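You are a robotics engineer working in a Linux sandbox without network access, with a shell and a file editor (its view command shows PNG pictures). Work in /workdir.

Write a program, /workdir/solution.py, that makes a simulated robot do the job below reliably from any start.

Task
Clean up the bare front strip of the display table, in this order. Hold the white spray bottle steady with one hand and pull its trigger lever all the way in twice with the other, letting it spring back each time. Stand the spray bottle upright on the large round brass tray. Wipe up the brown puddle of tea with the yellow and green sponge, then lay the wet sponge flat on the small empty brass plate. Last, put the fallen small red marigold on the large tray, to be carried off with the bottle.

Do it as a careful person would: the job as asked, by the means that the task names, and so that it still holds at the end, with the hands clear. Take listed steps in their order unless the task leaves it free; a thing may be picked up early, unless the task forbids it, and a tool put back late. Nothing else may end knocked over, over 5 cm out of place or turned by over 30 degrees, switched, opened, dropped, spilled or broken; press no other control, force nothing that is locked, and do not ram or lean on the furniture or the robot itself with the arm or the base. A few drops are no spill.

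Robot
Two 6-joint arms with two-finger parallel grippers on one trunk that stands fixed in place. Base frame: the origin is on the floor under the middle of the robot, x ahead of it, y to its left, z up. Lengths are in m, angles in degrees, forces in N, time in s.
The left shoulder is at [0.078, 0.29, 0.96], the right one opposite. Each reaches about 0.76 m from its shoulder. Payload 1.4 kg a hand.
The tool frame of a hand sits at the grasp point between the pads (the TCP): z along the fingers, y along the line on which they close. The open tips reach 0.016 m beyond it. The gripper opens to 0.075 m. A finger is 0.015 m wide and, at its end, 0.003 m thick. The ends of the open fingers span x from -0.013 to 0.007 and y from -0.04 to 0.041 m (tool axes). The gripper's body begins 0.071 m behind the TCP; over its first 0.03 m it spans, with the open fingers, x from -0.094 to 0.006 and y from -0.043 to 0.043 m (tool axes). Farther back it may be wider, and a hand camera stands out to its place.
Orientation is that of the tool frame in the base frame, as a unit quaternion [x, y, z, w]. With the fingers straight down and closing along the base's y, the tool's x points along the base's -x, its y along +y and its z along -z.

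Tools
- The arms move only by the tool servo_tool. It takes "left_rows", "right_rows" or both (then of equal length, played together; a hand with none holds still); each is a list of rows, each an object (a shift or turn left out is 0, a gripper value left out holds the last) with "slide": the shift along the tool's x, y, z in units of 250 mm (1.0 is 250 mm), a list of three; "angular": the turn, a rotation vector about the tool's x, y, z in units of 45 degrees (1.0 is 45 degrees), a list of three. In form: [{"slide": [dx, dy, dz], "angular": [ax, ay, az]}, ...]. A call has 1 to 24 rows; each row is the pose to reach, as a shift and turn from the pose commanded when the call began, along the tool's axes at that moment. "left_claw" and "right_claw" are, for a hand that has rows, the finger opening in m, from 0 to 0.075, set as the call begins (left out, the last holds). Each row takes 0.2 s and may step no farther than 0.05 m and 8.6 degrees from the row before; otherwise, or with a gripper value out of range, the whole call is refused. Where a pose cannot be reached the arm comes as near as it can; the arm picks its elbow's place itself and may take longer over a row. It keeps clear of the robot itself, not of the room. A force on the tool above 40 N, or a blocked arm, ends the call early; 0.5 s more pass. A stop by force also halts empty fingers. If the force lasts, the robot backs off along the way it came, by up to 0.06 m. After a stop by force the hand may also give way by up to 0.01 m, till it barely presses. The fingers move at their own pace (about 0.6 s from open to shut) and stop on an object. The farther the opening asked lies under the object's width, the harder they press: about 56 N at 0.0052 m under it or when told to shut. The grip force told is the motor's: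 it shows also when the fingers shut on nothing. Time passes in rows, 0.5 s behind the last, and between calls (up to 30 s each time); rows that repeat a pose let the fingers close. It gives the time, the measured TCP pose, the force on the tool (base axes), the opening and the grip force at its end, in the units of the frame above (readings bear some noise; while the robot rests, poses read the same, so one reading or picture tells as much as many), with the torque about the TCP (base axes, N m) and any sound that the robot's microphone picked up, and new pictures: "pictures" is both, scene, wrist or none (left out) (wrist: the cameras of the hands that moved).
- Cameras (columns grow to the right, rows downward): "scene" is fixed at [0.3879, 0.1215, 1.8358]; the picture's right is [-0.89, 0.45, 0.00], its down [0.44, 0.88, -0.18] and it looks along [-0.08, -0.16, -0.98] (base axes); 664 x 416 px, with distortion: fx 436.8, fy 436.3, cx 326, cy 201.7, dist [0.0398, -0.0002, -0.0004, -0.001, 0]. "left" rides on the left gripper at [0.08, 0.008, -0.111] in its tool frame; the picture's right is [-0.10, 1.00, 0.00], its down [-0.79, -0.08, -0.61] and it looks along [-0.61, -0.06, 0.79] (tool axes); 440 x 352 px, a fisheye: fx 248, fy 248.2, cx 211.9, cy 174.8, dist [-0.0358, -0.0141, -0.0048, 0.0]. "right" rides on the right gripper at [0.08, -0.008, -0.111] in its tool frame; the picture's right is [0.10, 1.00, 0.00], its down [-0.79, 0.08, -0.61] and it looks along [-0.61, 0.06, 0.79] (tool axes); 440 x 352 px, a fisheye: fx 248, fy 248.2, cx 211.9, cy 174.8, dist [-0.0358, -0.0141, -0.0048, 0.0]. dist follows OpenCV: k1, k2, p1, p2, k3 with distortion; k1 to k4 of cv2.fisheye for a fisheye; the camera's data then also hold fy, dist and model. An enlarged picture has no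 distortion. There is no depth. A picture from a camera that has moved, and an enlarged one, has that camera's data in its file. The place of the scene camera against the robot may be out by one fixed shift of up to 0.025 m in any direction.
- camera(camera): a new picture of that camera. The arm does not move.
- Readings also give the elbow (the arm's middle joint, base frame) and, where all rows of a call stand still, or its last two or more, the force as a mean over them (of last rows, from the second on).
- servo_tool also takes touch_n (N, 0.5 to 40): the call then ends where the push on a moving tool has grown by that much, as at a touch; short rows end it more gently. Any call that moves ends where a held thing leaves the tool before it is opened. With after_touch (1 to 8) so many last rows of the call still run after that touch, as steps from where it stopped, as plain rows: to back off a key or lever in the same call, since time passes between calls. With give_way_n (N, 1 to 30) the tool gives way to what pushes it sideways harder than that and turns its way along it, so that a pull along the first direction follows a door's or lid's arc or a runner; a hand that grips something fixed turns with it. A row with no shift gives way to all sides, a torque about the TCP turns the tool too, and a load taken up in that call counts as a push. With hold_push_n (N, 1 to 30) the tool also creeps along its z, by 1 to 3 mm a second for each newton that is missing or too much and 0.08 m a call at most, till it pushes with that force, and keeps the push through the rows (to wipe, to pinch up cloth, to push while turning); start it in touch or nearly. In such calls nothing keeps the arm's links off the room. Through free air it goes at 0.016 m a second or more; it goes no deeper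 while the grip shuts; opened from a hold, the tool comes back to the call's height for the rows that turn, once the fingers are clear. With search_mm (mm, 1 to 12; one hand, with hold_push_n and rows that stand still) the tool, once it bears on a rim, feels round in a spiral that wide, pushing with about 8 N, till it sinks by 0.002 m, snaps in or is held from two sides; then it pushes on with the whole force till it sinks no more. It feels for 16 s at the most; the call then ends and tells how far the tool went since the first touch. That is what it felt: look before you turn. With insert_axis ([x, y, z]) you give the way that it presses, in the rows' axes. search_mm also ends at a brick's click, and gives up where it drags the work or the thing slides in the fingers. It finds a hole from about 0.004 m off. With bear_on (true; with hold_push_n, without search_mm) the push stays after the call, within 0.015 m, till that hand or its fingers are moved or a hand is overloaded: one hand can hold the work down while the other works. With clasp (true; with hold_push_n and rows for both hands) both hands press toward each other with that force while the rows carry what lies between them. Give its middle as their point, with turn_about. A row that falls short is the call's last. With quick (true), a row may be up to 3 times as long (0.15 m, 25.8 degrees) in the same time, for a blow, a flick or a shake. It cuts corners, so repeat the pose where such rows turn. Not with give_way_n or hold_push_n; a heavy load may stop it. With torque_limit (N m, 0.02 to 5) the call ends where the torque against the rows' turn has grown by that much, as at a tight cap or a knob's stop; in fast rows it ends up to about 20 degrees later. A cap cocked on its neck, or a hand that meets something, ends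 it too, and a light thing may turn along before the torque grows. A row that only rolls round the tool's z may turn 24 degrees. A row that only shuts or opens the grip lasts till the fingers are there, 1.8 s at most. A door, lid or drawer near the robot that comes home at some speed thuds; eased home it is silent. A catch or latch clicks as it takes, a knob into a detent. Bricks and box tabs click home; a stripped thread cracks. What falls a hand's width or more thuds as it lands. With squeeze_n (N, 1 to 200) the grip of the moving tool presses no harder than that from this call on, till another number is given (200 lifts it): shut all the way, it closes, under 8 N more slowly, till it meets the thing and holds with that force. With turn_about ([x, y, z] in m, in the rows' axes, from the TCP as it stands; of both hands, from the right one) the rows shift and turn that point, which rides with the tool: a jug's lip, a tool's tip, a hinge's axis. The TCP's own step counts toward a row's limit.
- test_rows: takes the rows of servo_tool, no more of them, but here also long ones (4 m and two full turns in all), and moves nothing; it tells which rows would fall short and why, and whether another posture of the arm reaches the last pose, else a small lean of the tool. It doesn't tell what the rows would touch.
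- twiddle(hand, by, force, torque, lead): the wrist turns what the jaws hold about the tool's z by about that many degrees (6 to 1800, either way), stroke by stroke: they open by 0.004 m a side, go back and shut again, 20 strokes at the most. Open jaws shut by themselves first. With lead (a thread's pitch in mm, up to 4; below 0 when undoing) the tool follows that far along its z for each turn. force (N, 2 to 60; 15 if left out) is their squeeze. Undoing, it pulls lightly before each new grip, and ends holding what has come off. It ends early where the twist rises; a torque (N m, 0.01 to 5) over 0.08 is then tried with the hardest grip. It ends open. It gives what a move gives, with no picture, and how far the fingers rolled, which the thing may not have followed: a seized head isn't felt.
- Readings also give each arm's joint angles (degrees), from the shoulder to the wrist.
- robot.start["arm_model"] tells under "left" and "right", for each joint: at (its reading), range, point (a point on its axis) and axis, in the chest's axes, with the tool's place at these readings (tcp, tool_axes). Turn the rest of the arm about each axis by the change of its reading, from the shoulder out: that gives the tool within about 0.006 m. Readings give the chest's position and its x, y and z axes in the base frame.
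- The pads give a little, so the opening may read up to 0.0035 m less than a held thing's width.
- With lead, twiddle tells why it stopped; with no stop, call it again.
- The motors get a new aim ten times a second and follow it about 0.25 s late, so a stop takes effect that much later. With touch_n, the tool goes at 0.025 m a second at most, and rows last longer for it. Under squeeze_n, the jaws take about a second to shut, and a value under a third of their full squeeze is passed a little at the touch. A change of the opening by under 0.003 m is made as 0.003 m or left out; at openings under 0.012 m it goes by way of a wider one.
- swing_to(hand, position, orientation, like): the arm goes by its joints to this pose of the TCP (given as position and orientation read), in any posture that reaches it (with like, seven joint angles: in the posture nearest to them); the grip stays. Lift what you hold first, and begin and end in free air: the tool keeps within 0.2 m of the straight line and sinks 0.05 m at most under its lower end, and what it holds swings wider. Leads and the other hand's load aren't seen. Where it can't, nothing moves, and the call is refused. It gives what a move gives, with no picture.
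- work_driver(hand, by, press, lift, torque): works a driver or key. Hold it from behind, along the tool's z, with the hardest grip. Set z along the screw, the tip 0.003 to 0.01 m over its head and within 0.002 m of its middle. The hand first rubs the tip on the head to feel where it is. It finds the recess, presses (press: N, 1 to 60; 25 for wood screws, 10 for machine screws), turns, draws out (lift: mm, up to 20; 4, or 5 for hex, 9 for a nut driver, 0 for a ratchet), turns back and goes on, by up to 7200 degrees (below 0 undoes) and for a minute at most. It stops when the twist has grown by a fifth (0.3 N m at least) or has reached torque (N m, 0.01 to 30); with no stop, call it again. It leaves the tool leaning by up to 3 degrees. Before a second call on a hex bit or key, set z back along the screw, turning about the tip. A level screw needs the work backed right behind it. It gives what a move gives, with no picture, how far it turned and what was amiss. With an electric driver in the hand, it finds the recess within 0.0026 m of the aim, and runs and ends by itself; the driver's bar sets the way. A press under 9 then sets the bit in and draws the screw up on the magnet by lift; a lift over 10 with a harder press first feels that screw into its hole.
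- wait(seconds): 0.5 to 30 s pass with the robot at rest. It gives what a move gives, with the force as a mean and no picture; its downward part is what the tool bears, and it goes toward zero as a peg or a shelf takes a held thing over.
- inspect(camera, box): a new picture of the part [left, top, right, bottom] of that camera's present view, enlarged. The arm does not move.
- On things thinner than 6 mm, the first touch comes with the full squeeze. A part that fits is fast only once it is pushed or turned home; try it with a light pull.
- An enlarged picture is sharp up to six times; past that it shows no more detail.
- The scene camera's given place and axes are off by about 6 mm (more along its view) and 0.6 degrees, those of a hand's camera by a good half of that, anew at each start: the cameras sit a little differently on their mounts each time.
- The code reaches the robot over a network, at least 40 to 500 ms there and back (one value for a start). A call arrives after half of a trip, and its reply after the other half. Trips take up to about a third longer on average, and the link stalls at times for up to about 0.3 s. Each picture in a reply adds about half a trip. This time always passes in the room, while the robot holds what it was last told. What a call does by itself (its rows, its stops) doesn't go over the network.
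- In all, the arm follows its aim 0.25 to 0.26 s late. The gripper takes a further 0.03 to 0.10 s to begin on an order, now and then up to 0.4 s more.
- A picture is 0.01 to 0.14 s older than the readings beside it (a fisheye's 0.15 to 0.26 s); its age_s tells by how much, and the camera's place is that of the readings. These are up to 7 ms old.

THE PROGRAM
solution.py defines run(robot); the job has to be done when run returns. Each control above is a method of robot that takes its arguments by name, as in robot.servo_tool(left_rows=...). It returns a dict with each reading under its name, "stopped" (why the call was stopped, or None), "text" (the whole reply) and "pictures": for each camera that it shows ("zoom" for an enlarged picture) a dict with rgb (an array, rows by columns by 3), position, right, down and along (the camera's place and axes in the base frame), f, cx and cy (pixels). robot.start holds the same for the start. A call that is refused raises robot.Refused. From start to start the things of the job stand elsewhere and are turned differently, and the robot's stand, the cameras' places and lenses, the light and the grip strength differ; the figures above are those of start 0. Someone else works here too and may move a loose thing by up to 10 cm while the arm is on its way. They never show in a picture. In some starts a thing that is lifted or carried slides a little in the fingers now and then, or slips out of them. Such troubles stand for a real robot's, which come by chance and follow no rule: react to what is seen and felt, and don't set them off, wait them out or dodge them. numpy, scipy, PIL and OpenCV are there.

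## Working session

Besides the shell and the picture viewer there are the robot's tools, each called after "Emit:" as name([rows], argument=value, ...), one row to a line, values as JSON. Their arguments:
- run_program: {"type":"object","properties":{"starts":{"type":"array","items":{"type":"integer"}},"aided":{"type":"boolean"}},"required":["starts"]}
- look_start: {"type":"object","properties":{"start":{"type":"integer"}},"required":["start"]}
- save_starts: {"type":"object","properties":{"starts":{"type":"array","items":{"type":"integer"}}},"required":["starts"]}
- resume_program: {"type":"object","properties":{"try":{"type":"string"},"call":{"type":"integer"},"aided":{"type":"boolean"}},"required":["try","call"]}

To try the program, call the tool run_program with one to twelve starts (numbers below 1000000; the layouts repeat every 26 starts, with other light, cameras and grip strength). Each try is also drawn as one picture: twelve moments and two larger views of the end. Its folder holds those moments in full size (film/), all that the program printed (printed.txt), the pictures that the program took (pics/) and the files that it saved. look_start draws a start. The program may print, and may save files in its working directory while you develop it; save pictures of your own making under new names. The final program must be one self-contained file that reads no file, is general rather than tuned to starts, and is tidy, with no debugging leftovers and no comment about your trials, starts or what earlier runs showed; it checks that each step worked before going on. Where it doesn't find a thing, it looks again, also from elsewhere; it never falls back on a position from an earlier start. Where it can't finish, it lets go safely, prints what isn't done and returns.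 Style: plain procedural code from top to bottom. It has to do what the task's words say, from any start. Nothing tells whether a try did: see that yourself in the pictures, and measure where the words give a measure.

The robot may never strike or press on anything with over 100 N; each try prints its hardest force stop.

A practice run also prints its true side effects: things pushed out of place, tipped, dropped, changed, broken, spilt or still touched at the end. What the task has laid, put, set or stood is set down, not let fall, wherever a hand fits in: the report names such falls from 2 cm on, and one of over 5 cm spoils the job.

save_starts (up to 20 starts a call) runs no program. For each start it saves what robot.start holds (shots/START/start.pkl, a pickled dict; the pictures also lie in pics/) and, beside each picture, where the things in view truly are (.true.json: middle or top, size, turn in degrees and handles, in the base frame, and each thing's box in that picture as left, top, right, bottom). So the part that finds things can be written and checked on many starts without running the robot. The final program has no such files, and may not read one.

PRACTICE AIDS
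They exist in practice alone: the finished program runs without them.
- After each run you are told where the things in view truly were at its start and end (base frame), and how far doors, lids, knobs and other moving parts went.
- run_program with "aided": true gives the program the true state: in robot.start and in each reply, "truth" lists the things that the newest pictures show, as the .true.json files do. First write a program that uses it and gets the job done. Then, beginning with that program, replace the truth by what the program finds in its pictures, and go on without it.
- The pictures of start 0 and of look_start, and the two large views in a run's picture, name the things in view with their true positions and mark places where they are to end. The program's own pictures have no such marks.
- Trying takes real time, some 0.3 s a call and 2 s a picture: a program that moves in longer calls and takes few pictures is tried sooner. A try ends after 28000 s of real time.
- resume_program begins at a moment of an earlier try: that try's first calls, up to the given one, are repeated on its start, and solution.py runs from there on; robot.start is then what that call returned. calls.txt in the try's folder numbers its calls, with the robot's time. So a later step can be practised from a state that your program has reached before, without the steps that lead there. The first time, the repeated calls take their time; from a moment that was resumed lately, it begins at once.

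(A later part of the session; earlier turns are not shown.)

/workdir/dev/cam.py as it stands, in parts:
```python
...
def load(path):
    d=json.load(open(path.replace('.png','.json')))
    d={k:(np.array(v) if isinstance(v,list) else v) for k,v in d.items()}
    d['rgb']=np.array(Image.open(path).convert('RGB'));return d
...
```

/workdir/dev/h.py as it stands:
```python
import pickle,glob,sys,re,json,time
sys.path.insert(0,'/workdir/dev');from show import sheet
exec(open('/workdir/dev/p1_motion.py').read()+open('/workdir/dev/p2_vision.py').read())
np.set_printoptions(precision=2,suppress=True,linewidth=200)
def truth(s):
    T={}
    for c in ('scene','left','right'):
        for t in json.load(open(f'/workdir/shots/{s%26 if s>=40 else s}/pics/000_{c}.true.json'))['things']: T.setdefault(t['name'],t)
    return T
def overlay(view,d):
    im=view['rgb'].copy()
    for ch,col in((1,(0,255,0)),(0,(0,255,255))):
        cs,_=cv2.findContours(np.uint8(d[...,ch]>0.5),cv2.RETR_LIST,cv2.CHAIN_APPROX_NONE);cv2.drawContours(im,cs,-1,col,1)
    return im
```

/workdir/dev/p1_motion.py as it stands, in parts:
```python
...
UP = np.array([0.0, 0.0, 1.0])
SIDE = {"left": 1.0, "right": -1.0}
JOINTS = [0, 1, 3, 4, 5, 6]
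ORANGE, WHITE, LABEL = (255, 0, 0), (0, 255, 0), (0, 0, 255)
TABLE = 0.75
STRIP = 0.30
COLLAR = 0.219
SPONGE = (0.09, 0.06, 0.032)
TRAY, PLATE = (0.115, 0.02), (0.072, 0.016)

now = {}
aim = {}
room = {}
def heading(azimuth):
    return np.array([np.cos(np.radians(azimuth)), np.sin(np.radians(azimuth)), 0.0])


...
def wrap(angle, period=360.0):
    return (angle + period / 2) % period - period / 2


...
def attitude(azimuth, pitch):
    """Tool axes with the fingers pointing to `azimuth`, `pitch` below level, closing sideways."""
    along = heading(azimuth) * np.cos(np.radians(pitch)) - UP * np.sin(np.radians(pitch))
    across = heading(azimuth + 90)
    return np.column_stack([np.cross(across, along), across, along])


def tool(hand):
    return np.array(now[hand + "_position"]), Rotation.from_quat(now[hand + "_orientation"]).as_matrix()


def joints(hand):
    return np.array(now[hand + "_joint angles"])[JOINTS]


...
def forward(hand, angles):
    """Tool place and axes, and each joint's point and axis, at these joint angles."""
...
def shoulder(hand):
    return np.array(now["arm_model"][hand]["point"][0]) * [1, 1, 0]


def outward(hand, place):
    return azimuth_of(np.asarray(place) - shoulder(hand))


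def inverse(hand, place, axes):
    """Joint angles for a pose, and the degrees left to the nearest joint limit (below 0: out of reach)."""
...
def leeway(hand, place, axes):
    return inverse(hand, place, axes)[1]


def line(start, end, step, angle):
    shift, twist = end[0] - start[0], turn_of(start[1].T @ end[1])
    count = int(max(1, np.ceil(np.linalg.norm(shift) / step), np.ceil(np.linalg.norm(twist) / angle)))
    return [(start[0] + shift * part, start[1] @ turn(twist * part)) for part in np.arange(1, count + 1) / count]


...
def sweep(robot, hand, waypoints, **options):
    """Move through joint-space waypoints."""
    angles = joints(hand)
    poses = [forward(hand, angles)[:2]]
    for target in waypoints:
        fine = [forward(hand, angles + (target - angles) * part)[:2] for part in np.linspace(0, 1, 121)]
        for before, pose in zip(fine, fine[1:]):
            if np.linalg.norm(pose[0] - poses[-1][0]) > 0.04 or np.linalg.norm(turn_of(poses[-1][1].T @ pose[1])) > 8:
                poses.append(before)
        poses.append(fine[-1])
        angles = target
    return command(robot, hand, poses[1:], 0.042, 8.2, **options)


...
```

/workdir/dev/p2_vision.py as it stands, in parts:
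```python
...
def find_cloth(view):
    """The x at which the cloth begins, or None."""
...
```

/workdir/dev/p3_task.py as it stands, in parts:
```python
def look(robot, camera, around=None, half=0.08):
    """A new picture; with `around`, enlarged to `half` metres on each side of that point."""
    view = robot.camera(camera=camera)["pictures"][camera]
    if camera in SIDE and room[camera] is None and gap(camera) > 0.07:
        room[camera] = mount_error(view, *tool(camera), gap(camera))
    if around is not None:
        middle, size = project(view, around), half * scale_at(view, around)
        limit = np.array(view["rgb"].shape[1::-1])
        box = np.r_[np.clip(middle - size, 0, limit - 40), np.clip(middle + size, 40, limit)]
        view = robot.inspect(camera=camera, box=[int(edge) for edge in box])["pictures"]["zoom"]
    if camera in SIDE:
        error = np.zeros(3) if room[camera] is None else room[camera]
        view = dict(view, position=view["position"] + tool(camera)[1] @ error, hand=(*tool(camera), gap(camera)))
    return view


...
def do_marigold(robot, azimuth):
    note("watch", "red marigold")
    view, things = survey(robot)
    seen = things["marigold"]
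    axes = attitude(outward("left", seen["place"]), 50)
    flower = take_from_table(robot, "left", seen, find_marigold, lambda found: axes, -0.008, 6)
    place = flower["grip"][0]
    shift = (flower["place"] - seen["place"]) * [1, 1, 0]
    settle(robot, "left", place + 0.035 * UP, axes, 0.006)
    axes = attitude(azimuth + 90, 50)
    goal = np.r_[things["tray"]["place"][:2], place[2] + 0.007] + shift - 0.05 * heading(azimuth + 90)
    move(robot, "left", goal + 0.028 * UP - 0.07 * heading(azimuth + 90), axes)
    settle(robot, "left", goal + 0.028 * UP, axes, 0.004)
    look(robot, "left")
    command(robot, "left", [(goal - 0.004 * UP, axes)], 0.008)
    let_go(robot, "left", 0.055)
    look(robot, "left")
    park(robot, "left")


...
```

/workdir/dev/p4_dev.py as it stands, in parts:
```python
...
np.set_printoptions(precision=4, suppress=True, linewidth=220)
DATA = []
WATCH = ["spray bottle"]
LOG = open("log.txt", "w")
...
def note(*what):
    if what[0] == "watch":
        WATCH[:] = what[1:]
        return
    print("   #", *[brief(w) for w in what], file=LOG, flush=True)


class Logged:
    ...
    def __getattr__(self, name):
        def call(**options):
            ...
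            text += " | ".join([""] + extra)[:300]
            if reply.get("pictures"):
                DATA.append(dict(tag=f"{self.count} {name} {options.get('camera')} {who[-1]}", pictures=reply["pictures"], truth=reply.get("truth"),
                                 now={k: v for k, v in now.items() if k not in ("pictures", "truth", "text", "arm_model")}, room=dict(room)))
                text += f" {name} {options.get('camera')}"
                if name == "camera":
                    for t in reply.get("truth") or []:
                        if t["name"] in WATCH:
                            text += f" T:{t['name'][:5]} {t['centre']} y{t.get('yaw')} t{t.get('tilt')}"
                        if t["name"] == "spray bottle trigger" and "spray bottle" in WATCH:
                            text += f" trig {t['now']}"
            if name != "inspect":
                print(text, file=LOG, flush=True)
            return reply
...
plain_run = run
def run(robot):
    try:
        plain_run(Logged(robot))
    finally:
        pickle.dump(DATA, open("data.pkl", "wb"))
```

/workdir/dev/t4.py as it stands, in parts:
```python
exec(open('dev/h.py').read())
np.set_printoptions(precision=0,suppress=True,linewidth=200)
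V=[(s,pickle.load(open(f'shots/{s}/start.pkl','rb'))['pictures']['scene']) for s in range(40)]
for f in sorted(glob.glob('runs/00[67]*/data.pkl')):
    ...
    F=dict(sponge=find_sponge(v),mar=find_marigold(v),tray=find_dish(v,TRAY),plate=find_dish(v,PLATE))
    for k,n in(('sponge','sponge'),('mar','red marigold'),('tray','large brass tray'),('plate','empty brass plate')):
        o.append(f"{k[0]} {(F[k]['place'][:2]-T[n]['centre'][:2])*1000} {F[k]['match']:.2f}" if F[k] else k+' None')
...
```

View /workdir/start0/pics/000_scene.png

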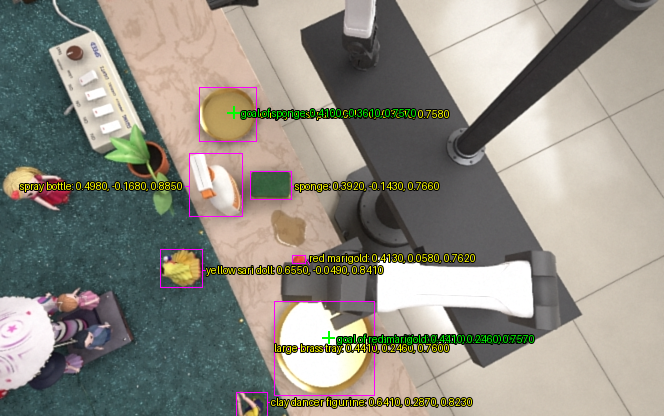

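```bash
cd /workdir; for r in 010_start1 011_start1 012_start0; do echo $r; ls runs/$r; cat runs/$r/log.txt runs/$r/printed.txt 2>/dev/null | cut -c1-260 | head -60; done
```

```text
010_start1
calls.txt
film
film.png
pics
printed.txt
solution.py
up1 pos [ 522.5  -48.  1015. ] sag [  1.1   4.7 -13.9] rot [ 0.2  1.9 -0.5] pitch 27.1 dq [-0.5  1.   0.2  1.  -0.3 -0.6] F [-4.95, 3.39, -5.75] [-0.29, -0.4, -0.06] None
up2 pos [ 516.8  -44.3 1015.9] sag [ -4.6   8.4 -33. ] rot [ 0.7  5.3 -1.9] pitch 30.4 dq [-0.4  1.7  0.8  3.3  0.1 -0.6] F [-6.11, 3.9, -8.18] [-0.33, -0.43, -0.04] None
up3 pos [ 511.1  -40.3 1016. ] sag [-10.3  12.4 -52.9] rot [ 1.3  8.9 -3.5] pitch 34.1 dq [-0.4  2.7  1.3  5.9  0.3 -0.5] F [-6.91, 4.48, -11.47] [-0.28, -0.38, -0.08] None
up4 pos [ 514.7  -41.7 1037.1] sag [ -6.7  11.  -51.8] rot [ 1.1  8.7 -3.3] pitch 33.8 dq [-0.4  3.   0.7  5.9  0.4 -0.6] F [-7.11, 3.92, -10.97] [-0.22, -0.4, -0.04] None
up5 pos [ 515.6  -42.2 1057.2] sag [ -5.8  10.5 -51.7] rot [ 1.   8.8 -3.3] pitch 33.9 dq [-0.4  3.   0.6  6.   0.5 -0.6] F [-7.97, 5.37, -12.53] [-0.29, -0.39, 0.0] None
up6 pos [ 518.1  -42.9 1079. ] sag [ -3.3   9.8 -49.9] rot [ 0.9  8.5 -3.3] pitch 33.7 dq [-0.5  3.2  0.   6.1  0.5 -0.6] F [-7.99, 4.9, -12.47] [-0.29, -0.44, -0.02] None
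up7 pos [ 519.3  -44.5 1098.6] sag [ -2.1   8.2 -50.3] rot [ 0.8  8.7 -3.3] pitch 33.9 dq [-0.3  3.7 -0.8  6.6  0.8 -0.5] F [-8.03, 5.15, -12.98] [-0.28, -0.39, -0.03] None
up8 pos [ 520.7  -45.7 1117.1] sag [ -0.7   7.  -51.8] rot [ 0.9  8.8 -3.3] pitch 33.9 dq [-0.3  4.7 -2.6  7.5  0.7 -0.5] F [-4.38, 3.22, -9.76] [-0.31, -0.38, -0.05] None
[{'name': 'spray bottle', 'centre': [0.496, -0.017, 0.989], 'size': [0.111, 0.058, 0.27], 'yaw': 123.0, 'tilt': 10, 'foot_top_z': [0.845, 1.132]}]
time_s: 45.3
left_position: [0.5206, -0.046, 1.1175]
left_orientation: [0.41, 0.781, -0.244, 0.403]
left_contact_force: [-1.9, 2.1, -8.9]
left_mean force: [-2.65, 2.23, -9.16]
left_moment: [-0.25, -0.38, -0.09]
left_finger_gap: 0.0238
left_grip_force: 53.9
left_joint angles: [31.4, 46.6, 0.0, 20.9, 59.6, 67.5, -12.5]
left_elbow: [0.241, 0.19, 1.142]
right_position: [0.1498, -0.4918, 1.0697]
right_orientation: [0.516, 0.816, -0.14, 0.219]
right_contact_force: [1.4, -0.7, 2.3]
right_mean force: [0.52, -1.04, 1.59]
right_moment: [0.02, 0.02, 0.0]
right_finger_gap: 0.0749
right_grip_force: 0.1
right_joint angles: [-64.8, -27.2, 0.0, 106.4, 70.6, 90.1, -0.2]
right_elbow: [0.017, -0.2091, 1.195]
chest position: [0.0003, 0.0, 0.96]
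chest axes: [[1.0, 0.0, -0.0001], [0.0, 1.0, 0.0], [0.0001, 0.0, 1.0]]
down pos [ 521.1  -52.  1014.4] sag [-0.3  0.7  5.5] rot [ 0.3  0.4 -0.9] pitch 25.6 dq [-0.2  0.  -1.7  2.2 -0.4  0.6] F [4.3, -2.61, 3.81] [0.34, 0.26, 0.06] None
ff1 pos [ 519.6  -50.  1015.1] sag [ -1.8   2.7 -13.8] rot [ 0.2  2.8 -0.8] pitch 25.0 dq [-0.   1.  -0.7  2.8  0.3 -0.4] F [5.25, -3.2, 1.2] [0.32, -0.02, -0.01] None
ff2 pos [ 521.4  -47.2 1016.9] sag [  0.    5.5 -32. ] rot [-0.1  5.4 -1.3] pitch 24.6 dq [-0.1  2.4 -0.8  4.2  1.  -1.2] F [7.33, -4.46, -1.56] [0.12, -0.17, 0.01] None
ff3 pos [ 521.1  -44.6 1018. ] sag [ -0.3   8.1 -50.9] rot [-0.5  8.  -2.2] pitch 24.2 dq [-0.1  3.4 -0.1  5.4  1.7 -1.5] F [9.56, -5.72, -3.83] [0.17, -0.27, -0.02] None
ff4 pos [ 517.6  -43.7 1018.9] sag [ -3.8   9.  -70. ] rot [-0.5 11.  -4.2] pitch 24.2 dq [ 0.   4.1  0.6  7.2  2.  -0.9] F [7.21, -4.67, -6.58] [-0.05, -0.28, 0.08] None
ff5 pos [ 513.3  -41.2 1014.6] sag [0. 0. 0.] rot [0. 0. 0.] pitch 25.3 dq [0. 0. 0. 0. 0. 0.] F [6.51, -4.07, -8.15] [0.31, 0.05, -0.04] stopped in row 5 (left hand): the arm was blocked; the commanded pose is now the measured one
[{'name': 'spray bottle', 'centre': [0.495, -0.032, 0.886], 'size': [0.111, 0.058, 0.27], 'yaw': 125.0, 'tilt': 6, 'foot_top_z': [0.749, 1.024]}]
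011_start1
calls.txt
film
film.png
log.txt
pics
printed.txt
solution.py
up pos [ 515.1  -41.9 1059.3] sag [ -6.3  10.8 -49.6] rot [ 1.   8.5 -3.4] pitch 33.7 dq [-0.4  2.7  0.7  6.   0.4 -0.5] F [-8.4, 5.03, -11.89] [-0.29, -0.37, -0.04] None
ff1 pos [ 517.4  -43.  1049.1] sag [ -4.    9.7 -62.8] rot [ 0.7 10.3 -3.8] pitch 33.4 dq [-0.2  4.2  0.1  6.9  1.2 -0.7] F [6.7, -3.78, -5.04] [-0.22, -0.32, 0.02] None
ff2 pos [ 518.3  -43.5 1047. ] sag [ -3.1   9.2 -67.9] rot [ 0.7 11.1 -3.9] pitch 32.3 dq [-0.2  4.9 -0.6  7.8  1.3 -1. ] F [5.88, -3.55, -5.58] [-0.14, -0.29, 0.01] None
ff3 pos [ 518.3  -43.9 1046.8] sag [ -3.1   8.8 -71.1] rot [ 0.3 11.3 -4.2] pitch 30.4 dq [-0.1  4.6  0.3  7.3  1.6 -0.8] F [8.68, -5.49, -4.5] [-0.09, -0.3, 0.02] None
ff4 pos [ 517.6  -43.7 1047.5] sag [ -3.8   9.  -73.4] rot [ 0.2 11.8 -4.5] pitch 28.9 dq [-0.1  4.6  0.4  7.9  1.6 -0.8] F [8.9, -4.92, -4.78] [-0.06, -0.21, 0.0] None
ff5 pos [ 517.8  -44.  1048.3] sag [ -3.6   8.7 -75.6] rot [ 0.2 12.3 -4.8] pitch 27.4 dq [-0.1  4.7  0.1  8.6  1.5 -0.9] F [5.82, -3.91, -6.2] [-0.03, -0.24, 0.03] None
ff6 pos [ 518.5  -44.3 1047.5] sag [ -2.9   8.4 -79.4] rot [-0.  12.6 -5. ] pitch 25.8 dq [-0.1  4.8  0.4  8.6  1.6 -1. ] F [8.18, -5.06, -5.41] [0.02, -0.24, 0.06] None
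ff7 pos [ 518.5  -44.6 1050.1] sag [ -2.9   8.1 -79.8] rot [-0.5 12.6 -5.4] pitch 23.8 dq [-0.   4.5  0.7  8.7  1.9 -0.6] F [5.39, -3.8, -6.25] [0.01, -0.24, 0.04] None
ff8 pos [ 519.9  -44.7 1050.2] sag [ -1.5   8.  -82.7] rot [-0.7 13.  -5.4] pitch 22.2 dq [-0.   4.7  0.6  9.1  1.9 -0.9] F [7.43, -4.77, -6.07] [0.1, -0.19, 0.02] None
go(-0.08, 0, 0) pos [ 437.7  -41.8 1058. ] sag [ -3.7  10.9 -74.9] rot [-0.1 13.5 -4.6] pitch 22.7 dq [-0.5  4.   0.5  9.9  0.6 -0.6] F [6.07, -3.39, -5.56] [-0.01, -0.12, -0.06] None
go(-0.08, 0.15, 0) pos [ 433.8  103.2 1068.4] sag [ -7.6   5.9 -64.5] rot [ 0.2 13.1 -2.9] pitch 22.3 dq [-0.2  3.7  0.4  9.5  0.3 -0.6] F [6.04, -2.57, -5.13] [0.06, -0.22, -0.02] None
go(-0.08, 0.3, 0) pos [ 433.8  253.3 1075.9] sag [ -7.6   6.  -57. ] rot [-0.8 11.3 -5.6] pitch 20.5 dq [-0.1  3.2  0.7  9.2  2.  -1.1] F [2.21, -0.82, -8.85] [0.17, -0.19, 0.05] None
go(0, 0.3, 0) pos [ 504.   250.6 1062.3] sag [-17.4   3.3 -70.6] rot [ 0.5 14.   2.9] pitch 23.2 dq [-0.5  2.2  1.9 10.2 -1.5  0.1] F [-5.57, 1.78, -10.85] [-0.05, -0.09, -0.02] None
go(0, 0.3, -0.02) pos [ 505.5  249.4 1051.2] sag [-15.9   2.1 -61.7] rot [ 0.4 13.   2.6] pitch 22.2 dq [-0.3  2.2  0.7 10.4 -1.2  0.2] F [-0.2, 0.22, -4.58] [-0.01, -0.07, -0.03] None
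go(-0.1, 0.3, -0.02) pos [ 410.7  248.2 1056.7] sag [-10.7   0.9 -56.2] rot [ 0.6 12.4  3.5] pitch 21.6 dq [-0.4  3.1  0.3  9.6 -1.7  0.3] F [4.84, -0.2, -5.27] [-0.09, -0.13, -0.08] None
[{'name': 'spray bottle', 'centre': [0.505, -0.041, 0.917], 'size': [0.111, 0.058, 0.27], 'yaw': 125.0, 'tilt': 7, 'foot_top_z': [0.777, 1.057]}]
[{'name': 'spray bottle', 'centre': [0.404, 0.257, 0.926], 'size': [0.111, 0.058, 0.27], 'yaw': -180.0, 'tilt': 5, 'foot_top_z': [0.786, 1.066]}]
012_start0
calls.txt
film
film.png
log.txt
pics
printed.txt
solution.py
up 0 0.1 0.015 pos [ 497.1 -170.3 1033.6] sag [  5.7   6.2 -79.7] rot [-0.6  5.2 -4.9] pitch 20.3 dq [-0.4 -2.2 17.  -6.   1.8 -1.9] F [-2.91, 2.49, 0.44] [-0.32, -0.31, -0.06] None
    [([0.483, -0.147, 0.893], 8, -90.0, [0.75, 1.035])]
  air pos [ 499.8 -176.6 1045.1] sag [   8.4   -0.1 -108.2] rot [-2.5  7.9 -8.9] pitch 9.1 dq [ 0.1  2.  12.3 -1.   2.9 -1.8] F [9.58, -7.41, -5.4] [0.13, -0.24, 0.05] None
    [([0.486, -0.188, 0.908], 11, -88.0, [0.766, 1.051])]
down pos [ 474.5 -181.5 1017.4] sag [-16.9  -5.   10.1] rot [ 3.6 -3.5 -2.3] pitch 11.4 dq [ 0.4 -1.8  4.2 -6.6 -4.1  5.8] F [9.58, -7.41, -5.4] [0.65, 0.82, 0.11] None
    [([0.47, -0.184, 0.887], 5, -94.0, [0.748, 1.026])]
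up 6 0.105 0.015 pos [ 491.3 -170.8 1024.2] sag [ -0.1   5.7 -94.1] rot [-0.8  7.1 -7.1] pitch 16.2 dq [ 0.1 -2.  18.3 -5.3  2.5 -1.7] F [-2.02, 0.81, -7.84] [-0.12, -0.19, -0.03] None
    [([0.48, -0.162, 0.889], 8, -90.0, [0.749, 1.029])]
  air pos [ 500.5 -175.9 1036.3] sag [   9.1    0.6 -117. ] rot [-2.8  8.4 -9.5] pitch 9.6 dq [ 0.   2.2 13.3 -1.5  3.1 -1.9] F [10.51, -8.21, -6.56] [0.12, -0.23, 0.14] None
    [([0.485, -0.183, 0.899], 10, -87.0, [0.758, 1.04])]
down pos [ 475.9 -180.7 1016.5] sag [-15.5  -4.2   9.2] rot [ 3.4 -3.6 -1.9] pitch 11.4 dq [ 0.2 -1.8  4.6 -7.  -4.1  5.4] F [10.51, -8.21, -6.56] [0.57, 0.73, 0.13] None
    [([0.472, -0.179, 0.886], 3, -94.0, [0.749, 1.023])]
up 10 0.115 0.015 pos [ 491.8 -171.9 1033.6] sag [  0.4   4.6 -94.7] rot [-1.2  7.  -7.4] pitch 12.1 dq [ 0.1  0.1 14.  -2.7  2.2 -1.8] F [-5.49, 3.39, -9.07] [-0.05, -0.26, -0.01] None
    [([0.48, -0.169, 0.898], 8, -89.0, [0.76, 1.036])]
  air pos [ 496.7 -174.5 1048.5] sag [   5.3    2.  -104.8] rot [-2.2  7.9 -8.8] pitch 9.1 dq [ 0.1  1.  13.3 -0.9  2.6 -2.1] F [-4.91, 2.61, -9.12] [0.07, -0.24, 0.11] None
    [([0.483, -0.179, 0.913], 9, -88.0, [0.773, 1.053])]
down pos [ 477.6 -176.9 1016.3] sag [-13.8  -0.4   9. ] rot [ 3.2 -3.5 -2.5] pitch 11.5 dq [-0.2 -2.   4.9 -6.8 -4.3  5.7] F [-4.91, 2.61, -9.12] [0.63, 0.82, 0.08] None
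    [([0.475, -0.171, 0.886], 4, -94.0, [0.749, 1.023])]
up 10 0.115 0.045 pos [ 490.  -172.5 1042.9] sag [ -1.4   4.  -85.4] rot [-0.8  6.  -7.1] pitch 11.1 dq [ 0.1 -0.6 14.  -3.5  1.7 -0.9] F [-10.2, 6.65, -9.63] [-0.11, -0.22, -0.04] None
    [([0.479, -0.17, 0.908], 7, -90.0, [0.77, 1.046])]
  air pos [ 495.9 -174.7 1052.9] sag [   4.5    1.8 -100.4] rot [-2.3  7.7 -8.2] pitch 8.9 dq [ 0.2  0.5 13.5 -1.   2.8 -2.2] F [-5.28, 2.83, -8.27] [0.1, -0.19, 0.1] None
    [([0.483, -0.177, 0.917], 9, -88.0, [0.778, 1.056])]
down pos [ 478.6 -175.3 1016. ] sag [-12.8   1.2   8.7] rot [ 3.3 -3.2 -2.5] pitch 11.7 dq [-0.4 -1.9  4.4 -5.9 -4.4  5.1] F [-5.28, 2.83, -8.27] [0.5, 0.67, 0.03] None
    [([0.477, -0.168, 0.886], 4, -94.0, [0.749, 1.024])]
up 13 0.13 0.045 pos [ 491.8 -173.3 1047.6] sag [  0.4   3.2 -95.7] rot [-1.3  7.2 -7.9] pitch 9.3 dq [ 0.1  0.3 13.3 -1.3  1.9 -2. ] F [-9.43, 6.34, -9.95] [0.0, -0.25, 0.01] None
    [([0.48, -0.173, 0.912], 8, -89.0, [0.774, 1.051])]
  air pos [ 495.7 -174.6 1057.8] sag [  4.3   1.9 -95.5] rot [-2.   7.1 -7.9] pitch 8.3 dq [ 0.1  0.3 13.3 -1.5  2.3 -1.9] F [-0.89, 0.51, -6.63] [0.05, -0.19, -0.01] None
    [([0.484, -0.177, 0.922], 8, -88.0, [0.783, 1.061])]
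down pos [ 478.8 -174.1 1016.7] sag [-12.6   2.4   9.4] rot [ 3.7 -3.4 -2.7] pitch 11.5 dq [-0.6 -1.9  4.3 -5.9 -5.   5.4] F [-0.89, 0.51, -6.63] [0.41, 0.79, 0.01] None
    [([0.477, -0.166, 0.886], 4, -94.0, [0.749, 1.024])]
up 13 0.13 0.02 pos [ 493.  -173.7 1049.3] sag [  1.6   2.8 -94. ] rot [-1.5  7.  -7.7] pitch 9.1 dq [ 0.1  0.4 13.  -1.6  2.1 -1.9] F [-4.42, 2.5, -7.93] [0.03, -0.21, 0.05] None
    [([0.481, -0.173, 0.914], 8, -89.0, [0.776, 1.052])]
  air pos [ 494.3 -173.7 1056.5] sag [  2.9   2.8 -96.8] rot [-1.9  7.2 -8. ] pitch 8.4 dq [ 0.1 -0.1 14.1 -1.7  2.2 -2. ] F [-9.68, 6.21, -9.99] [0.02, -0.26, 0.03] None
    [([0.482, -0.175, 0.921], 8, -89.0, [0.782, 1.059])]
down pos [ 478.9 -175.1 1016.3] sag [-12.5   1.4   9. ] rot [ 3.2 -3.1 -2.2] pitch 11.8 dq [-0.4 -2.   4.4 -5.7 -4.3  4.8] F [-9.68, 6.21, -9.99] [0.47, 0.77, 0.02] None
    [([0.478, -0.166, 0.887], 4, -94.0, [0.748, 1.025])]
```

```bash
cd /workdir; cat > dev/t6.py <<'EOF'
exec(open('dev/h.py').read())
import matplotlib
for s in range(26):
    T=truth(s);S=pickle.load(open(f'shots/{s}/start.pkl','rb'));now.update(S);v=S['pictures']['scene']
    b=T['spray bottle'];c=np.array(b['centre'])
    room['cloth']=find_cloth(v)
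    print(s,'b',c[:2],'noz',int(wrap(b['yaw']+180)),'rL %.2f oL %d rR %.2f oR %d'%(np.linalg.norm((c-shoulder('left'))[:2]),outward('left',c),np.linalg.norm((c-shoulder('right'))[:2]),outward('right',c)),
      *[f"{n[:6]} {np.array(T[n]['centre'][:2])}" for n in ('sponge','red marigold','large brass tray','empty brass plate') if n in T],'cl %.2f'%room['cloth'])
print(truth(0).keys())
print(json.dumps(truth(0),indent=0)[:3000].replace('\n',' '))
EOF
sed -i 's/^import matplotlib//' dev/t6.py; python3 dev/t6.py
```

```text
0 b [ 0.5  -0.17] noz 82 rL 0.64 oL -46 rR 0.46 oR 16 sponge [ 0.39 -0.14] red ma [0.41 0.06] large  [0.44 0.25] empty  [ 0.41 -0.36] cl 0.61
1 b [ 0.52 -0.03] noz -58 rL 0.56 oL -36 rR 0.53 oR 30 sponge [ 0.38 -0.04] red ma [0.51 0.09] large  [0.45 0.39] empty  [ 0.48 -0.21] cl 0.61
2 b [ 0.56 -0.09] noz 91 rL 0.64 oL -37 rR 0.55 oR 22 sponge [ 0.46 -0.11] red ma [0.55 0.08] large  [0.51 0.26] empty  [ 0.45 -0.31] cl 0.66
3 b [ 0.52 -0.09] noz -76 rL 0.60 oL -40 rR 0.50 oR 24 sponge [ 0.34 -0.1 ] red ma [0.5  0.07] large  [0.42 0.31] empty  [ 0.41 -0.26] cl 0.60
4 b [ 0.55 -0.14] noz 90 rL 0.66 oL -41 rR 0.52 oR 18 sponge [ 0.42 -0.14] red ma [0.58 0.01] large  [0.46 0.23] empty  [ 0.43 -0.3 ] cl 0.65
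5 b [ 0.53 -0.03] noz 102 rL 0.57 oL -35 rR 0.54 oR 30 sponge [ 0.34 -0.05] red ma [0.5  0.08] large  [0.46 0.35] empty  [ 0.47 -0.21] cl 0.61
6 b [ 0.47 -0.03] noz -151 rL 0.53 oL -38 rR 0.50 oR 33 sponge [ 0.35 -0.05] red ma [0.47 0.14] large  [0.41 0.3 ] empty  [ 0.42 -0.28] cl 0.55
7 b [ 0.58 -0.01] noz 20 rL 0.61 oL -30 rR 0.60 oR 28 sponge [ 0.4  -0.05] red ma [0.59 0.12] large  [0.49 0.35] empty  [ 0.49 -0.23] cl 0.66
8 b [ 0.49 -0.06] noz 18 rL 0.56 oL -39 rR 0.49 oR 29 sponge [ 0.34 -0.06] red ma [0.55 0.07] large  [0.47 0.26] empty  [ 0.37 -0.28] cl 0.60
9 b [ 0.62 -0.1 ] noz -153 rL 0.69 oL -35 rR 0.60 oR 19 sponge [ 0.47 -0.1 ] red ma [0.63 0.01] large  [0.51 0.3 ] empty  [ 0.58 -0.27] cl 0.69
10 b [ 0.54 -0.09] noz 78 rL 0.62 oL -38 rR 0.53 oR 23 sponge [ 0.41 -0.14] red ma [0.51 0.01] large  [0.44 0.25] empty  [ 0.38 -0.32] cl 0.61
11 b [ 0.58 -0.06] noz 2 rL 0.63 oL -34 rR 0.58 oR 24 sponge [ 0.46 -0.11] red ma [0.54 0.12] large  [0.49 0.35] empty  [ 0.48 -0.33] cl 0.65
12 b [ 0.48 -0.09] noz 4 rL 0.58 oL -43 rR 0.47 oR 26 sponge [ 0.35 -0.14] red ma [0.5  0.02] large  [0.43 0.26] empty  [ 0.45 -0.31] cl 0.61
13 b [ 0.49 -0.12] noz -80 rL 0.60 oL -44 rR 0.47 oR 22 sponge [ 0.34 -0.12] red ma [ 0.55 -0.02] large  [0.44 0.31] empty  [ 0.38 -0.28] cl 0.60
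14 b [ 0.53 -0.08] noz -102 rL 0.60 oL -39 rR 0.52 oR 25 sponge [ 0.41 -0.09] red ma [0.48 0.04] large  [0.43 0.2 ] empty  [ 0.44 -0.31] cl 0.60
15 b [ 0.48 -0.07] noz -17 rL 0.56 oL -41 rR 0.48 oR 28 sponge [ 0.35 -0.06] red ma [0.54 0.06] large  [0.4  0.35] empty  [ 0.47 -0.27] cl 0.59
16 b [ 0.56 -0.07] noz 116 rL 0.62 oL -36 rR 0.55 oR 24 sponge [ 0.44 -0.11] red ma [0.57 0.05] large  [0.48 0.29] empty  [ 0.45 -0.25] cl 0.65
17 b [ 0.53 -0.02] noz 176 rL 0.57 oL -34 rR 0.55 oR 30 sponge [ 0.35 -0.1 ] red ma [0.48 0.06] large  [0.39 0.28] empty  [ 0.44 -0.25] cl 0.59
18 b [ 0.58 -0.09] noz 158 rL 0.64 oL -36 rR 0.56 oR 22 sponge [ 0.41 -0.17] red ma [0.61 0.  ] large  [0.49 0.21] empty  [ 0.5  -0.36] cl 0.65
19 b [ 0.53 -0.04] noz 84 rL 0.58 oL -36 rR 0.54 oR 28 sponge [ 0.34 -0.08] red ma [0.49 0.08] large  [0.44 0.34] empty  [ 0.42 -0.26] cl 0.59
20 b [ 0.55 -0.08] noz -111 rL 0.62 oL -37 rR 0.54 oR 24 sponge [ 0.4  -0.11] red ma [0.54 0.06] large  [0.49 0.27] empty  [ 0.5  -0.31] cl 0.65
21 b [ 0.6  -0.01] noz -78 rL 0.62 oL -29 rR 0.62 oR 28 sponge [ 0.41 -0.27] red ma [0.56 0.1 ] large  [0.46 0.26] empty  [ 0.57 -0.3 ] cl 0.65
22 b [ 0.53 -0.01] noz -60 rL 0.56 oL -33 rR 0.55 oR 31 sponge [ 0.38 -0.02] red ma [0.52 0.1 ] large  [0.46 0.37] empty  [ 0.51 -0.2 ] cl 0.61
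23 b [ 0.5  -0.04] noz 90 rL 0.55 oL -37 rR 0.51 oR 30 sponge [ 0.39 -0.04] red ma [0.56 0.04] large  [0.43 0.33] empty  [ 0.42 -0.26] cl 0.61
24 b [ 0.6  -0.12] noz -164 rL 0.68 oL -38 rR 0.56 oR 18 sponge [ 0.44 -0.1 ] red ma [0.65 0.01] large  [0.49 0.25] empty  [ 0.47 -0.29] cl 0.72
25 b [ 0.58 -0.11] noz 20 rL 0.66 oL -38 rR 0.55 oR 20 sponge [ 0.41 -0.08] red ma [0.56 0.01] large  [0.47 0.25] empty  [ 0.55 -0.31] cl 0.65
dict_keys(['spray bottle', 'spray bottle trigger', 'large brass tray', 'sponge', 'empty brass plate', 'red marigold', 'clay dancer figurine', 'yellow sari doll'])
{ "spray bottle": { "name": "spray bottle", "centre": [ 0.498, -0.168, 0.885 ], "size": [ 0.111, 0.058, 0.27 ], "yaw": -98.0, "tilt": 0, "foot_top_z": [ 0.75, 1.02 ], "box": [ 189, 153, 242, 216 ] }, "spray bottle trigger": { "name": "spray bottle trigger", "centre": [ 0.503, -0.131, 0.975 ], "handles": [ [ 0.504, -0.124, 0.97 ] ], "moves": "turns", "axis": [ -0.99, 0.13, 0.0 ], "pivot": [ 0.503, -0.135, 0.998 ], "now": -0.0, "shut_open": [ 0.0, 20.0 ] }, "large brass tray": { "name": "large brass tray", "centre": [ 0.441, 0.246, 0.76 ], "size": [ 0.23, 0.23, 0.02 ], "yaw": 166.0, "tilt": 0, "foot_top_z": [ 0.75, 0.77 ], "box": [ 274, 301, 374, 395 ] }, "sponge": { "name": "sponge", "centre": [ 0.392, -0.143, 0.766 ], "corners": [ [ 0.446, -0.137, 0.753 ], [ 0.366, -0.096, 0.753 ], [ 0.338, -0.149, 0.753 ], [ 0.418, -0.19, 0.779 ] ], "top_z": 0.782, "box": [ 250, 171, 291, 199 ] }, "empty brass plate": { "name": "empty brass plate", "centre": [ 0.41, -0.361, 0.758 ], "size": [ 0.144, 0.144, 0.016 ], "yaw": -59.0, "tilt": 0, "foot_top_z": [ 0.75, 0.766 ], "box": [ 199, 87, 256, 141 ] }, "red marigold": { "name": "red marigold", "centre": [ 0.413, 0.058, 0.762 ], "size": [ 0.032, 0.032, 0.024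 ], "yaw": -113.0, "tilt": 0, "foot_top_z": [ 0.75, 0.774 ], "box": [ 292, 255, 305, 263 ] }, "clay dancer figurine": { "name": "clay dancer figurine", "centre": [ 0.641, 0.287, 0.823 ], "size": [ 0.045, 0.073, 0.135 ], "yaw": 2.0, "tilt": 0, "foot_top_z": [ 0.756, 0.891 ], "box": [ 236, 392, 267, 418 ] }, "yellow sari doll": { "name": "yellow sari doll", "centre": [ 0.655, -0.049, 0.841 ], "size": [ 0.085, 0.075, 0.17 ], "yaw": 90.0, "tilt": 0, "foot_top_z": [ 0.756, 0.926 ], "box": [ 160, 249, 202, 287 ] } }
```

```bash
cd /workdir
python3 - <<'EOF'
import re
p='/workdir/dev/p1_motion.py';s=open(p).read()
s=s.replace('''JOINTS = [0, 1, 3, 4, 5, 6]
''','''JOINTS = [0, 1, 3, 4, 5, 6]
STIFFNESS = np.array([80.0, 80.0, 80.0, 10.0, 10.0, 10.0])
''')
s=s.replace('''COLLAR = 0.219
''','''COLLAR = 0.219
BOTTLE_WEIGHT = 8.5
''')
s=s.replace('''def line(start''','''def braced(hand, place, axes, load):
    """The pose to command so that the soft joints come to (place, axes) with `load` newtons hanging there."""
    angles = inverse(hand, place, axes)[0]
    at, at_axes, points, hinges = forward(hand, angles)
    lifted = forward(hand, angles + np.degrees(np.cross(hinges, at - points) @ (load * UP) / STIFFNESS))
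    return place + lifted[0] - at, lifted[1] @ at_axes.T @ axes


def line(start''')
s=s.replace('''    angles = joints(hand)
    poses = [forward''','''    aim[hand], angles = tool(hand), joints(hand)
    poses = [forward''')
open(p,'w').write(s)

p='/workdir/dev/p4_dev.py';s=open(p).read()
s=s.replace('''    print("   #",''','''    if what[0] == "peek":
        ROBOT[0].camera(camera="scene")
        return
    print("   #",''')
s=s.replace('DATA = []','DATA = []\nROBOT = []')
s=s.replace('''        plain_run(Logged(robot))''','''        ROBOT.append(Logged(robot))
        plain_run(ROBOT[0])''')
s=s.replace('''t{t.get('tilt')}"''','''t{t.get('tilt')} z{t.get('foot_top_z', [0])[0]}"''')
open(p,'w').write(s)
EOF
cp dev/p3_task.py dev/p3_old.py
cat > dev/t7.py <<'EOF'
exec(open('dev/h.py').read())
np.set_printoptions(precision=1,suppress=True,linewidth=200)
for s in range(26):
    T=truth(s);S=pickle.load(open(f'shots/{s}/start.pkl','rb'));now.update(S)
    c=np.array(T['spray bottle']['centre'])*[1,1,0]+1.008*UP;az=outward('left',c)
    o=[]
    for p in (35,25,15):
        P,R=braced('left',c+.04*UP,attitude(az,p),8.5);q,l=inverse('left',c+.04*UP,attitude(az,p));q2,l2=inverse('left',P,R)
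        o.append(f"p{p} q3 {q[2]:.0f}/{q2[2]:.0f} lee {l2:.0f} sag {1000*(P-c)[2]-40:.0f}")
    pin=[round(min(leeway('right',c-.06*UP-b*heading(az+90),attitude(az+90,p)) for b in (0,.11)),0) for p in (0,5,10)]
    print(s,'r %.2f'%np.linalg.norm((c-shoulder('left'))[:2]),*o,'pinch',pin,sep=' | ')
print(now['arm_model']['left']['range'])
EOF
python3 dev/t7.py
```

```text
0 | r 0.64 | p35 q3 14/14 lee -6 sag 87 | p25 q3 57/54 lee 15 sag 100 | p15 q3 75/72 lee 24 sag 109 | pinch | [np.float64(9.0), np.float64(18.0), np.float64(21.0)]
1 | r 0.56 | p35 q3 70/68 lee 21 sag 80 | p25 q3 87/84 lee 30 sag 91 | p15 q3 100/97 lee 36 sag 99 | pinch | [np.float64(14.0), np.float64(28.0), np.float64(33.0)]
2 | r 0.64 | p35 q3 20/18 lee -4 sag 86 | p25 q3 59/57 lee 16 sag 100 | p15 q3 77/74 lee 25 sag 109 | pinch | [np.float64(17.0), np.float64(32.0), np.float64(37.0)]
3 | r 0.60 | p35 q3 53/50 lee 13 sag 84 | p25 q3 74/71 lee 23 sag 96 | p15 q3 89/86 lee 30 sag 104 | pinch | [np.float64(12.0), np.float64(26.0), np.float64(29.0)]
4 | r 0.66 | p35 q3 30/30 lee -14 sag 89 | p25 q3 47/44 lee 10 sag 102 | p15 q3 68/65 lee 20 sag 112 | pinch | [np.float64(15.0), np.float64(31.0), np.float64(34.0)]
5 | r 0.57 | p35 q3 68/65 lee 20 sag 80 | p25 q3 85/82 lee 29 sag 92 | p15 q3 98/96 lee 35 sag 100 | pinch | [np.float64(15.0), np.float64(29.0), np.float64(36.0)]
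6 | r 0.53 | p35 q3 83/81 lee 28 sag 76 | p25 q3 98/95 lee 35 sag 87 | p15 q3 110/107 lee 41 sag 95 | pinch | [np.float64(10.0), np.float64(19.0), np.float64(22.0)]
7 | r 0.61 | p35 q3 47/45 lee 10 sag 85 | p25 q3 70/68 lee 21 sag 97 | p15 q3 86/83 lee 29 sag 105 | pinch | [np.float64(23.0), np.float64(37.0), np.float64(36.0)]
8 | r 0.56 | p35 q3 71/69 lee 22 sag 79 | p25 q3 88/85 lee 30 sag 91 | p15 q3 101/98 lee 37 sag 99 | pinch | [np.float64(10.0), np.float64(21.0), np.float64(24.0)]
9 | r 0.69 | p35 q3 30/30 lee -27 sag 93 | p25 q3 25/28 lee -11 sag 106 | p15 q3 49/46 lee 10 sag 117 | pinch | [np.float64(26.0), np.float64(30.0), np.float64(32.0)]
10 | r 0.62 | p35 q3 40/37 lee 6 sag 86 | p25 q3 67/64 lee 19 sag 98 | p15 q3 82/80 lee 27 sag 107 | pinch | [np.float64(15.0), np.float64(30.0), np.float64(37.0)]
11 | r 0.63 | p35 q3 26/24 lee -1 sag 86 | p25 q3 61/58 lee 17 sag 99 | p15 q3 78/75 lee 25 sag 108 | pinch | [np.float64(21.0), np.float64(35.0), np.float64(37.0)]
12 | r 0.58 | p35 q3 65/63 lee 19 sag 81 | p25 q3 83/81 lee 28 sag 92 | p15 q3 97/94 lee 34 sag 101 | pinch | [np.float64(9.0), np.float64(16.0), np.float64(19.0)]
13 | r 0.60 | p35 q3 54/51 lee 13 sag 84 | p25 q3 75/72 lee 23 sag 95 | p15 q3 89/86 lee 31 sag 104 | pinch | [np.float64(9.0), np.float64(17.0), np.float64(20.0)]
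14 | r 0.60 | p35 q3 53/51 lee 13 sag 84 | p25 q3 74/72 lee 23 sag 96 | p15 q3 89/86 lee 31 sag 104 | pinch | [np.float64(13.0), np.float64(28.0), np.float64(32.0)]
15 | r 0.56 | p35 q3 72/70 lee 22 sag 79 | p25 q3 89/86 lee 31 sag 90 | p15 q3 102/99 lee 37 sag 99 | pinch | [np.float64(9.0), np.float64(17.0), np.float64(21.0)]
16 | r 0.62 | p35 q3 41/38 lee 7 sag 86 | p25 q3 67/64 lee 20 sag 98 | p15 q3 83/80 lee 27 sag 107 | pinch | [np.float64(17.0), np.float64(32.0), np.float64(38.0)]
17 | r 0.57 | p35 q3 68/66 lee 20 sag 80 | p25 q3 86/83 lee 29 sag 92 | p15 q3 99/96 lee 36 sag 100 | pinch | [np.float64(16.0), np.float64(29.0), np.float64(38.0)]
18 | r 0.64 | p35 q3 11/11 lee -7 sag 87 | p25 q3 55/53 lee 14 sag 101 | p15 q3 74/71 lee 23 sag 110 | pinch | [np.float64(19.0), np.float64(34.0), np.float64(36.0)]
19 | r 0.58 | p35 q3 63/60 lee 18 sag 82 | p25 q3 81/79 lee 27 sag 93 | p15 q3 95/92 lee 34 sag 102 | pinch | [np.float64(15.0), np.float64(29.0), np.float64(36.0)]
20 | r 0.62 | p35 q3 42/39 lee 7 sag 85 | p25 q3 68/65 lee 20 sag 98 | p15 q3 83/81 lee 28 sag 106 | pinch | [np.float64(16.0), np.float64(31.0), np.float64(39.0)]
21 | r 0.62 | p35 q3 39/37 lee 6 sag 86 | p25 q3 66/63 lee 19 sag 98 | p15 q3 82/79 lee 27 sag 107 | pinch | [np.float64(26.0), np.float64(34.0), np.float64(33.0)]
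22 | r 0.56 | p35 q3 72/69 lee 22 sag 79 | p25 q3 88/86 lee 30 sag 91 | p15 q3 101/98 lee 37 sag 99 | pinch | [np.float64(16.0), np.float64(29.0), np.float64(38.0)]
23 | r 0.55 | p35 q3 74/71 lee 23 sag 79 | p25 q3 90/87 lee 31 sag 90 | p15 q3 103/100 lee 38 sag 98 | pinch | [np.float64(12.0), np.float64(25.0), np.float64(28.0)]
24 | r 0.68 | p35 q3 30/30 lee -24 sag 92 | p25 q3 14/14 lee -6 sag 104 | p15 q3 55/52 lee 14 sag 115 | pinch | [np.float64(21.0), np.float64(31.0), np.float64(33.0)]
25 | r 0.66 | p35 q3 30/30 lee -15 sag 90 | p25 q3 45/43 lee 9 sag 103 | p15 q3 67/64 lee 20 sag 112 | pinch | [np.float64(19.0), np.float64(33.0), np.float64(35.0)]
[[-148.0, 173.0], [-88.0, 118.0], [0.0, 0.0], [2.0, 175.0], [-88.0, 88.0], [2.0, 178.0], [-118.0, 118.0]]
```

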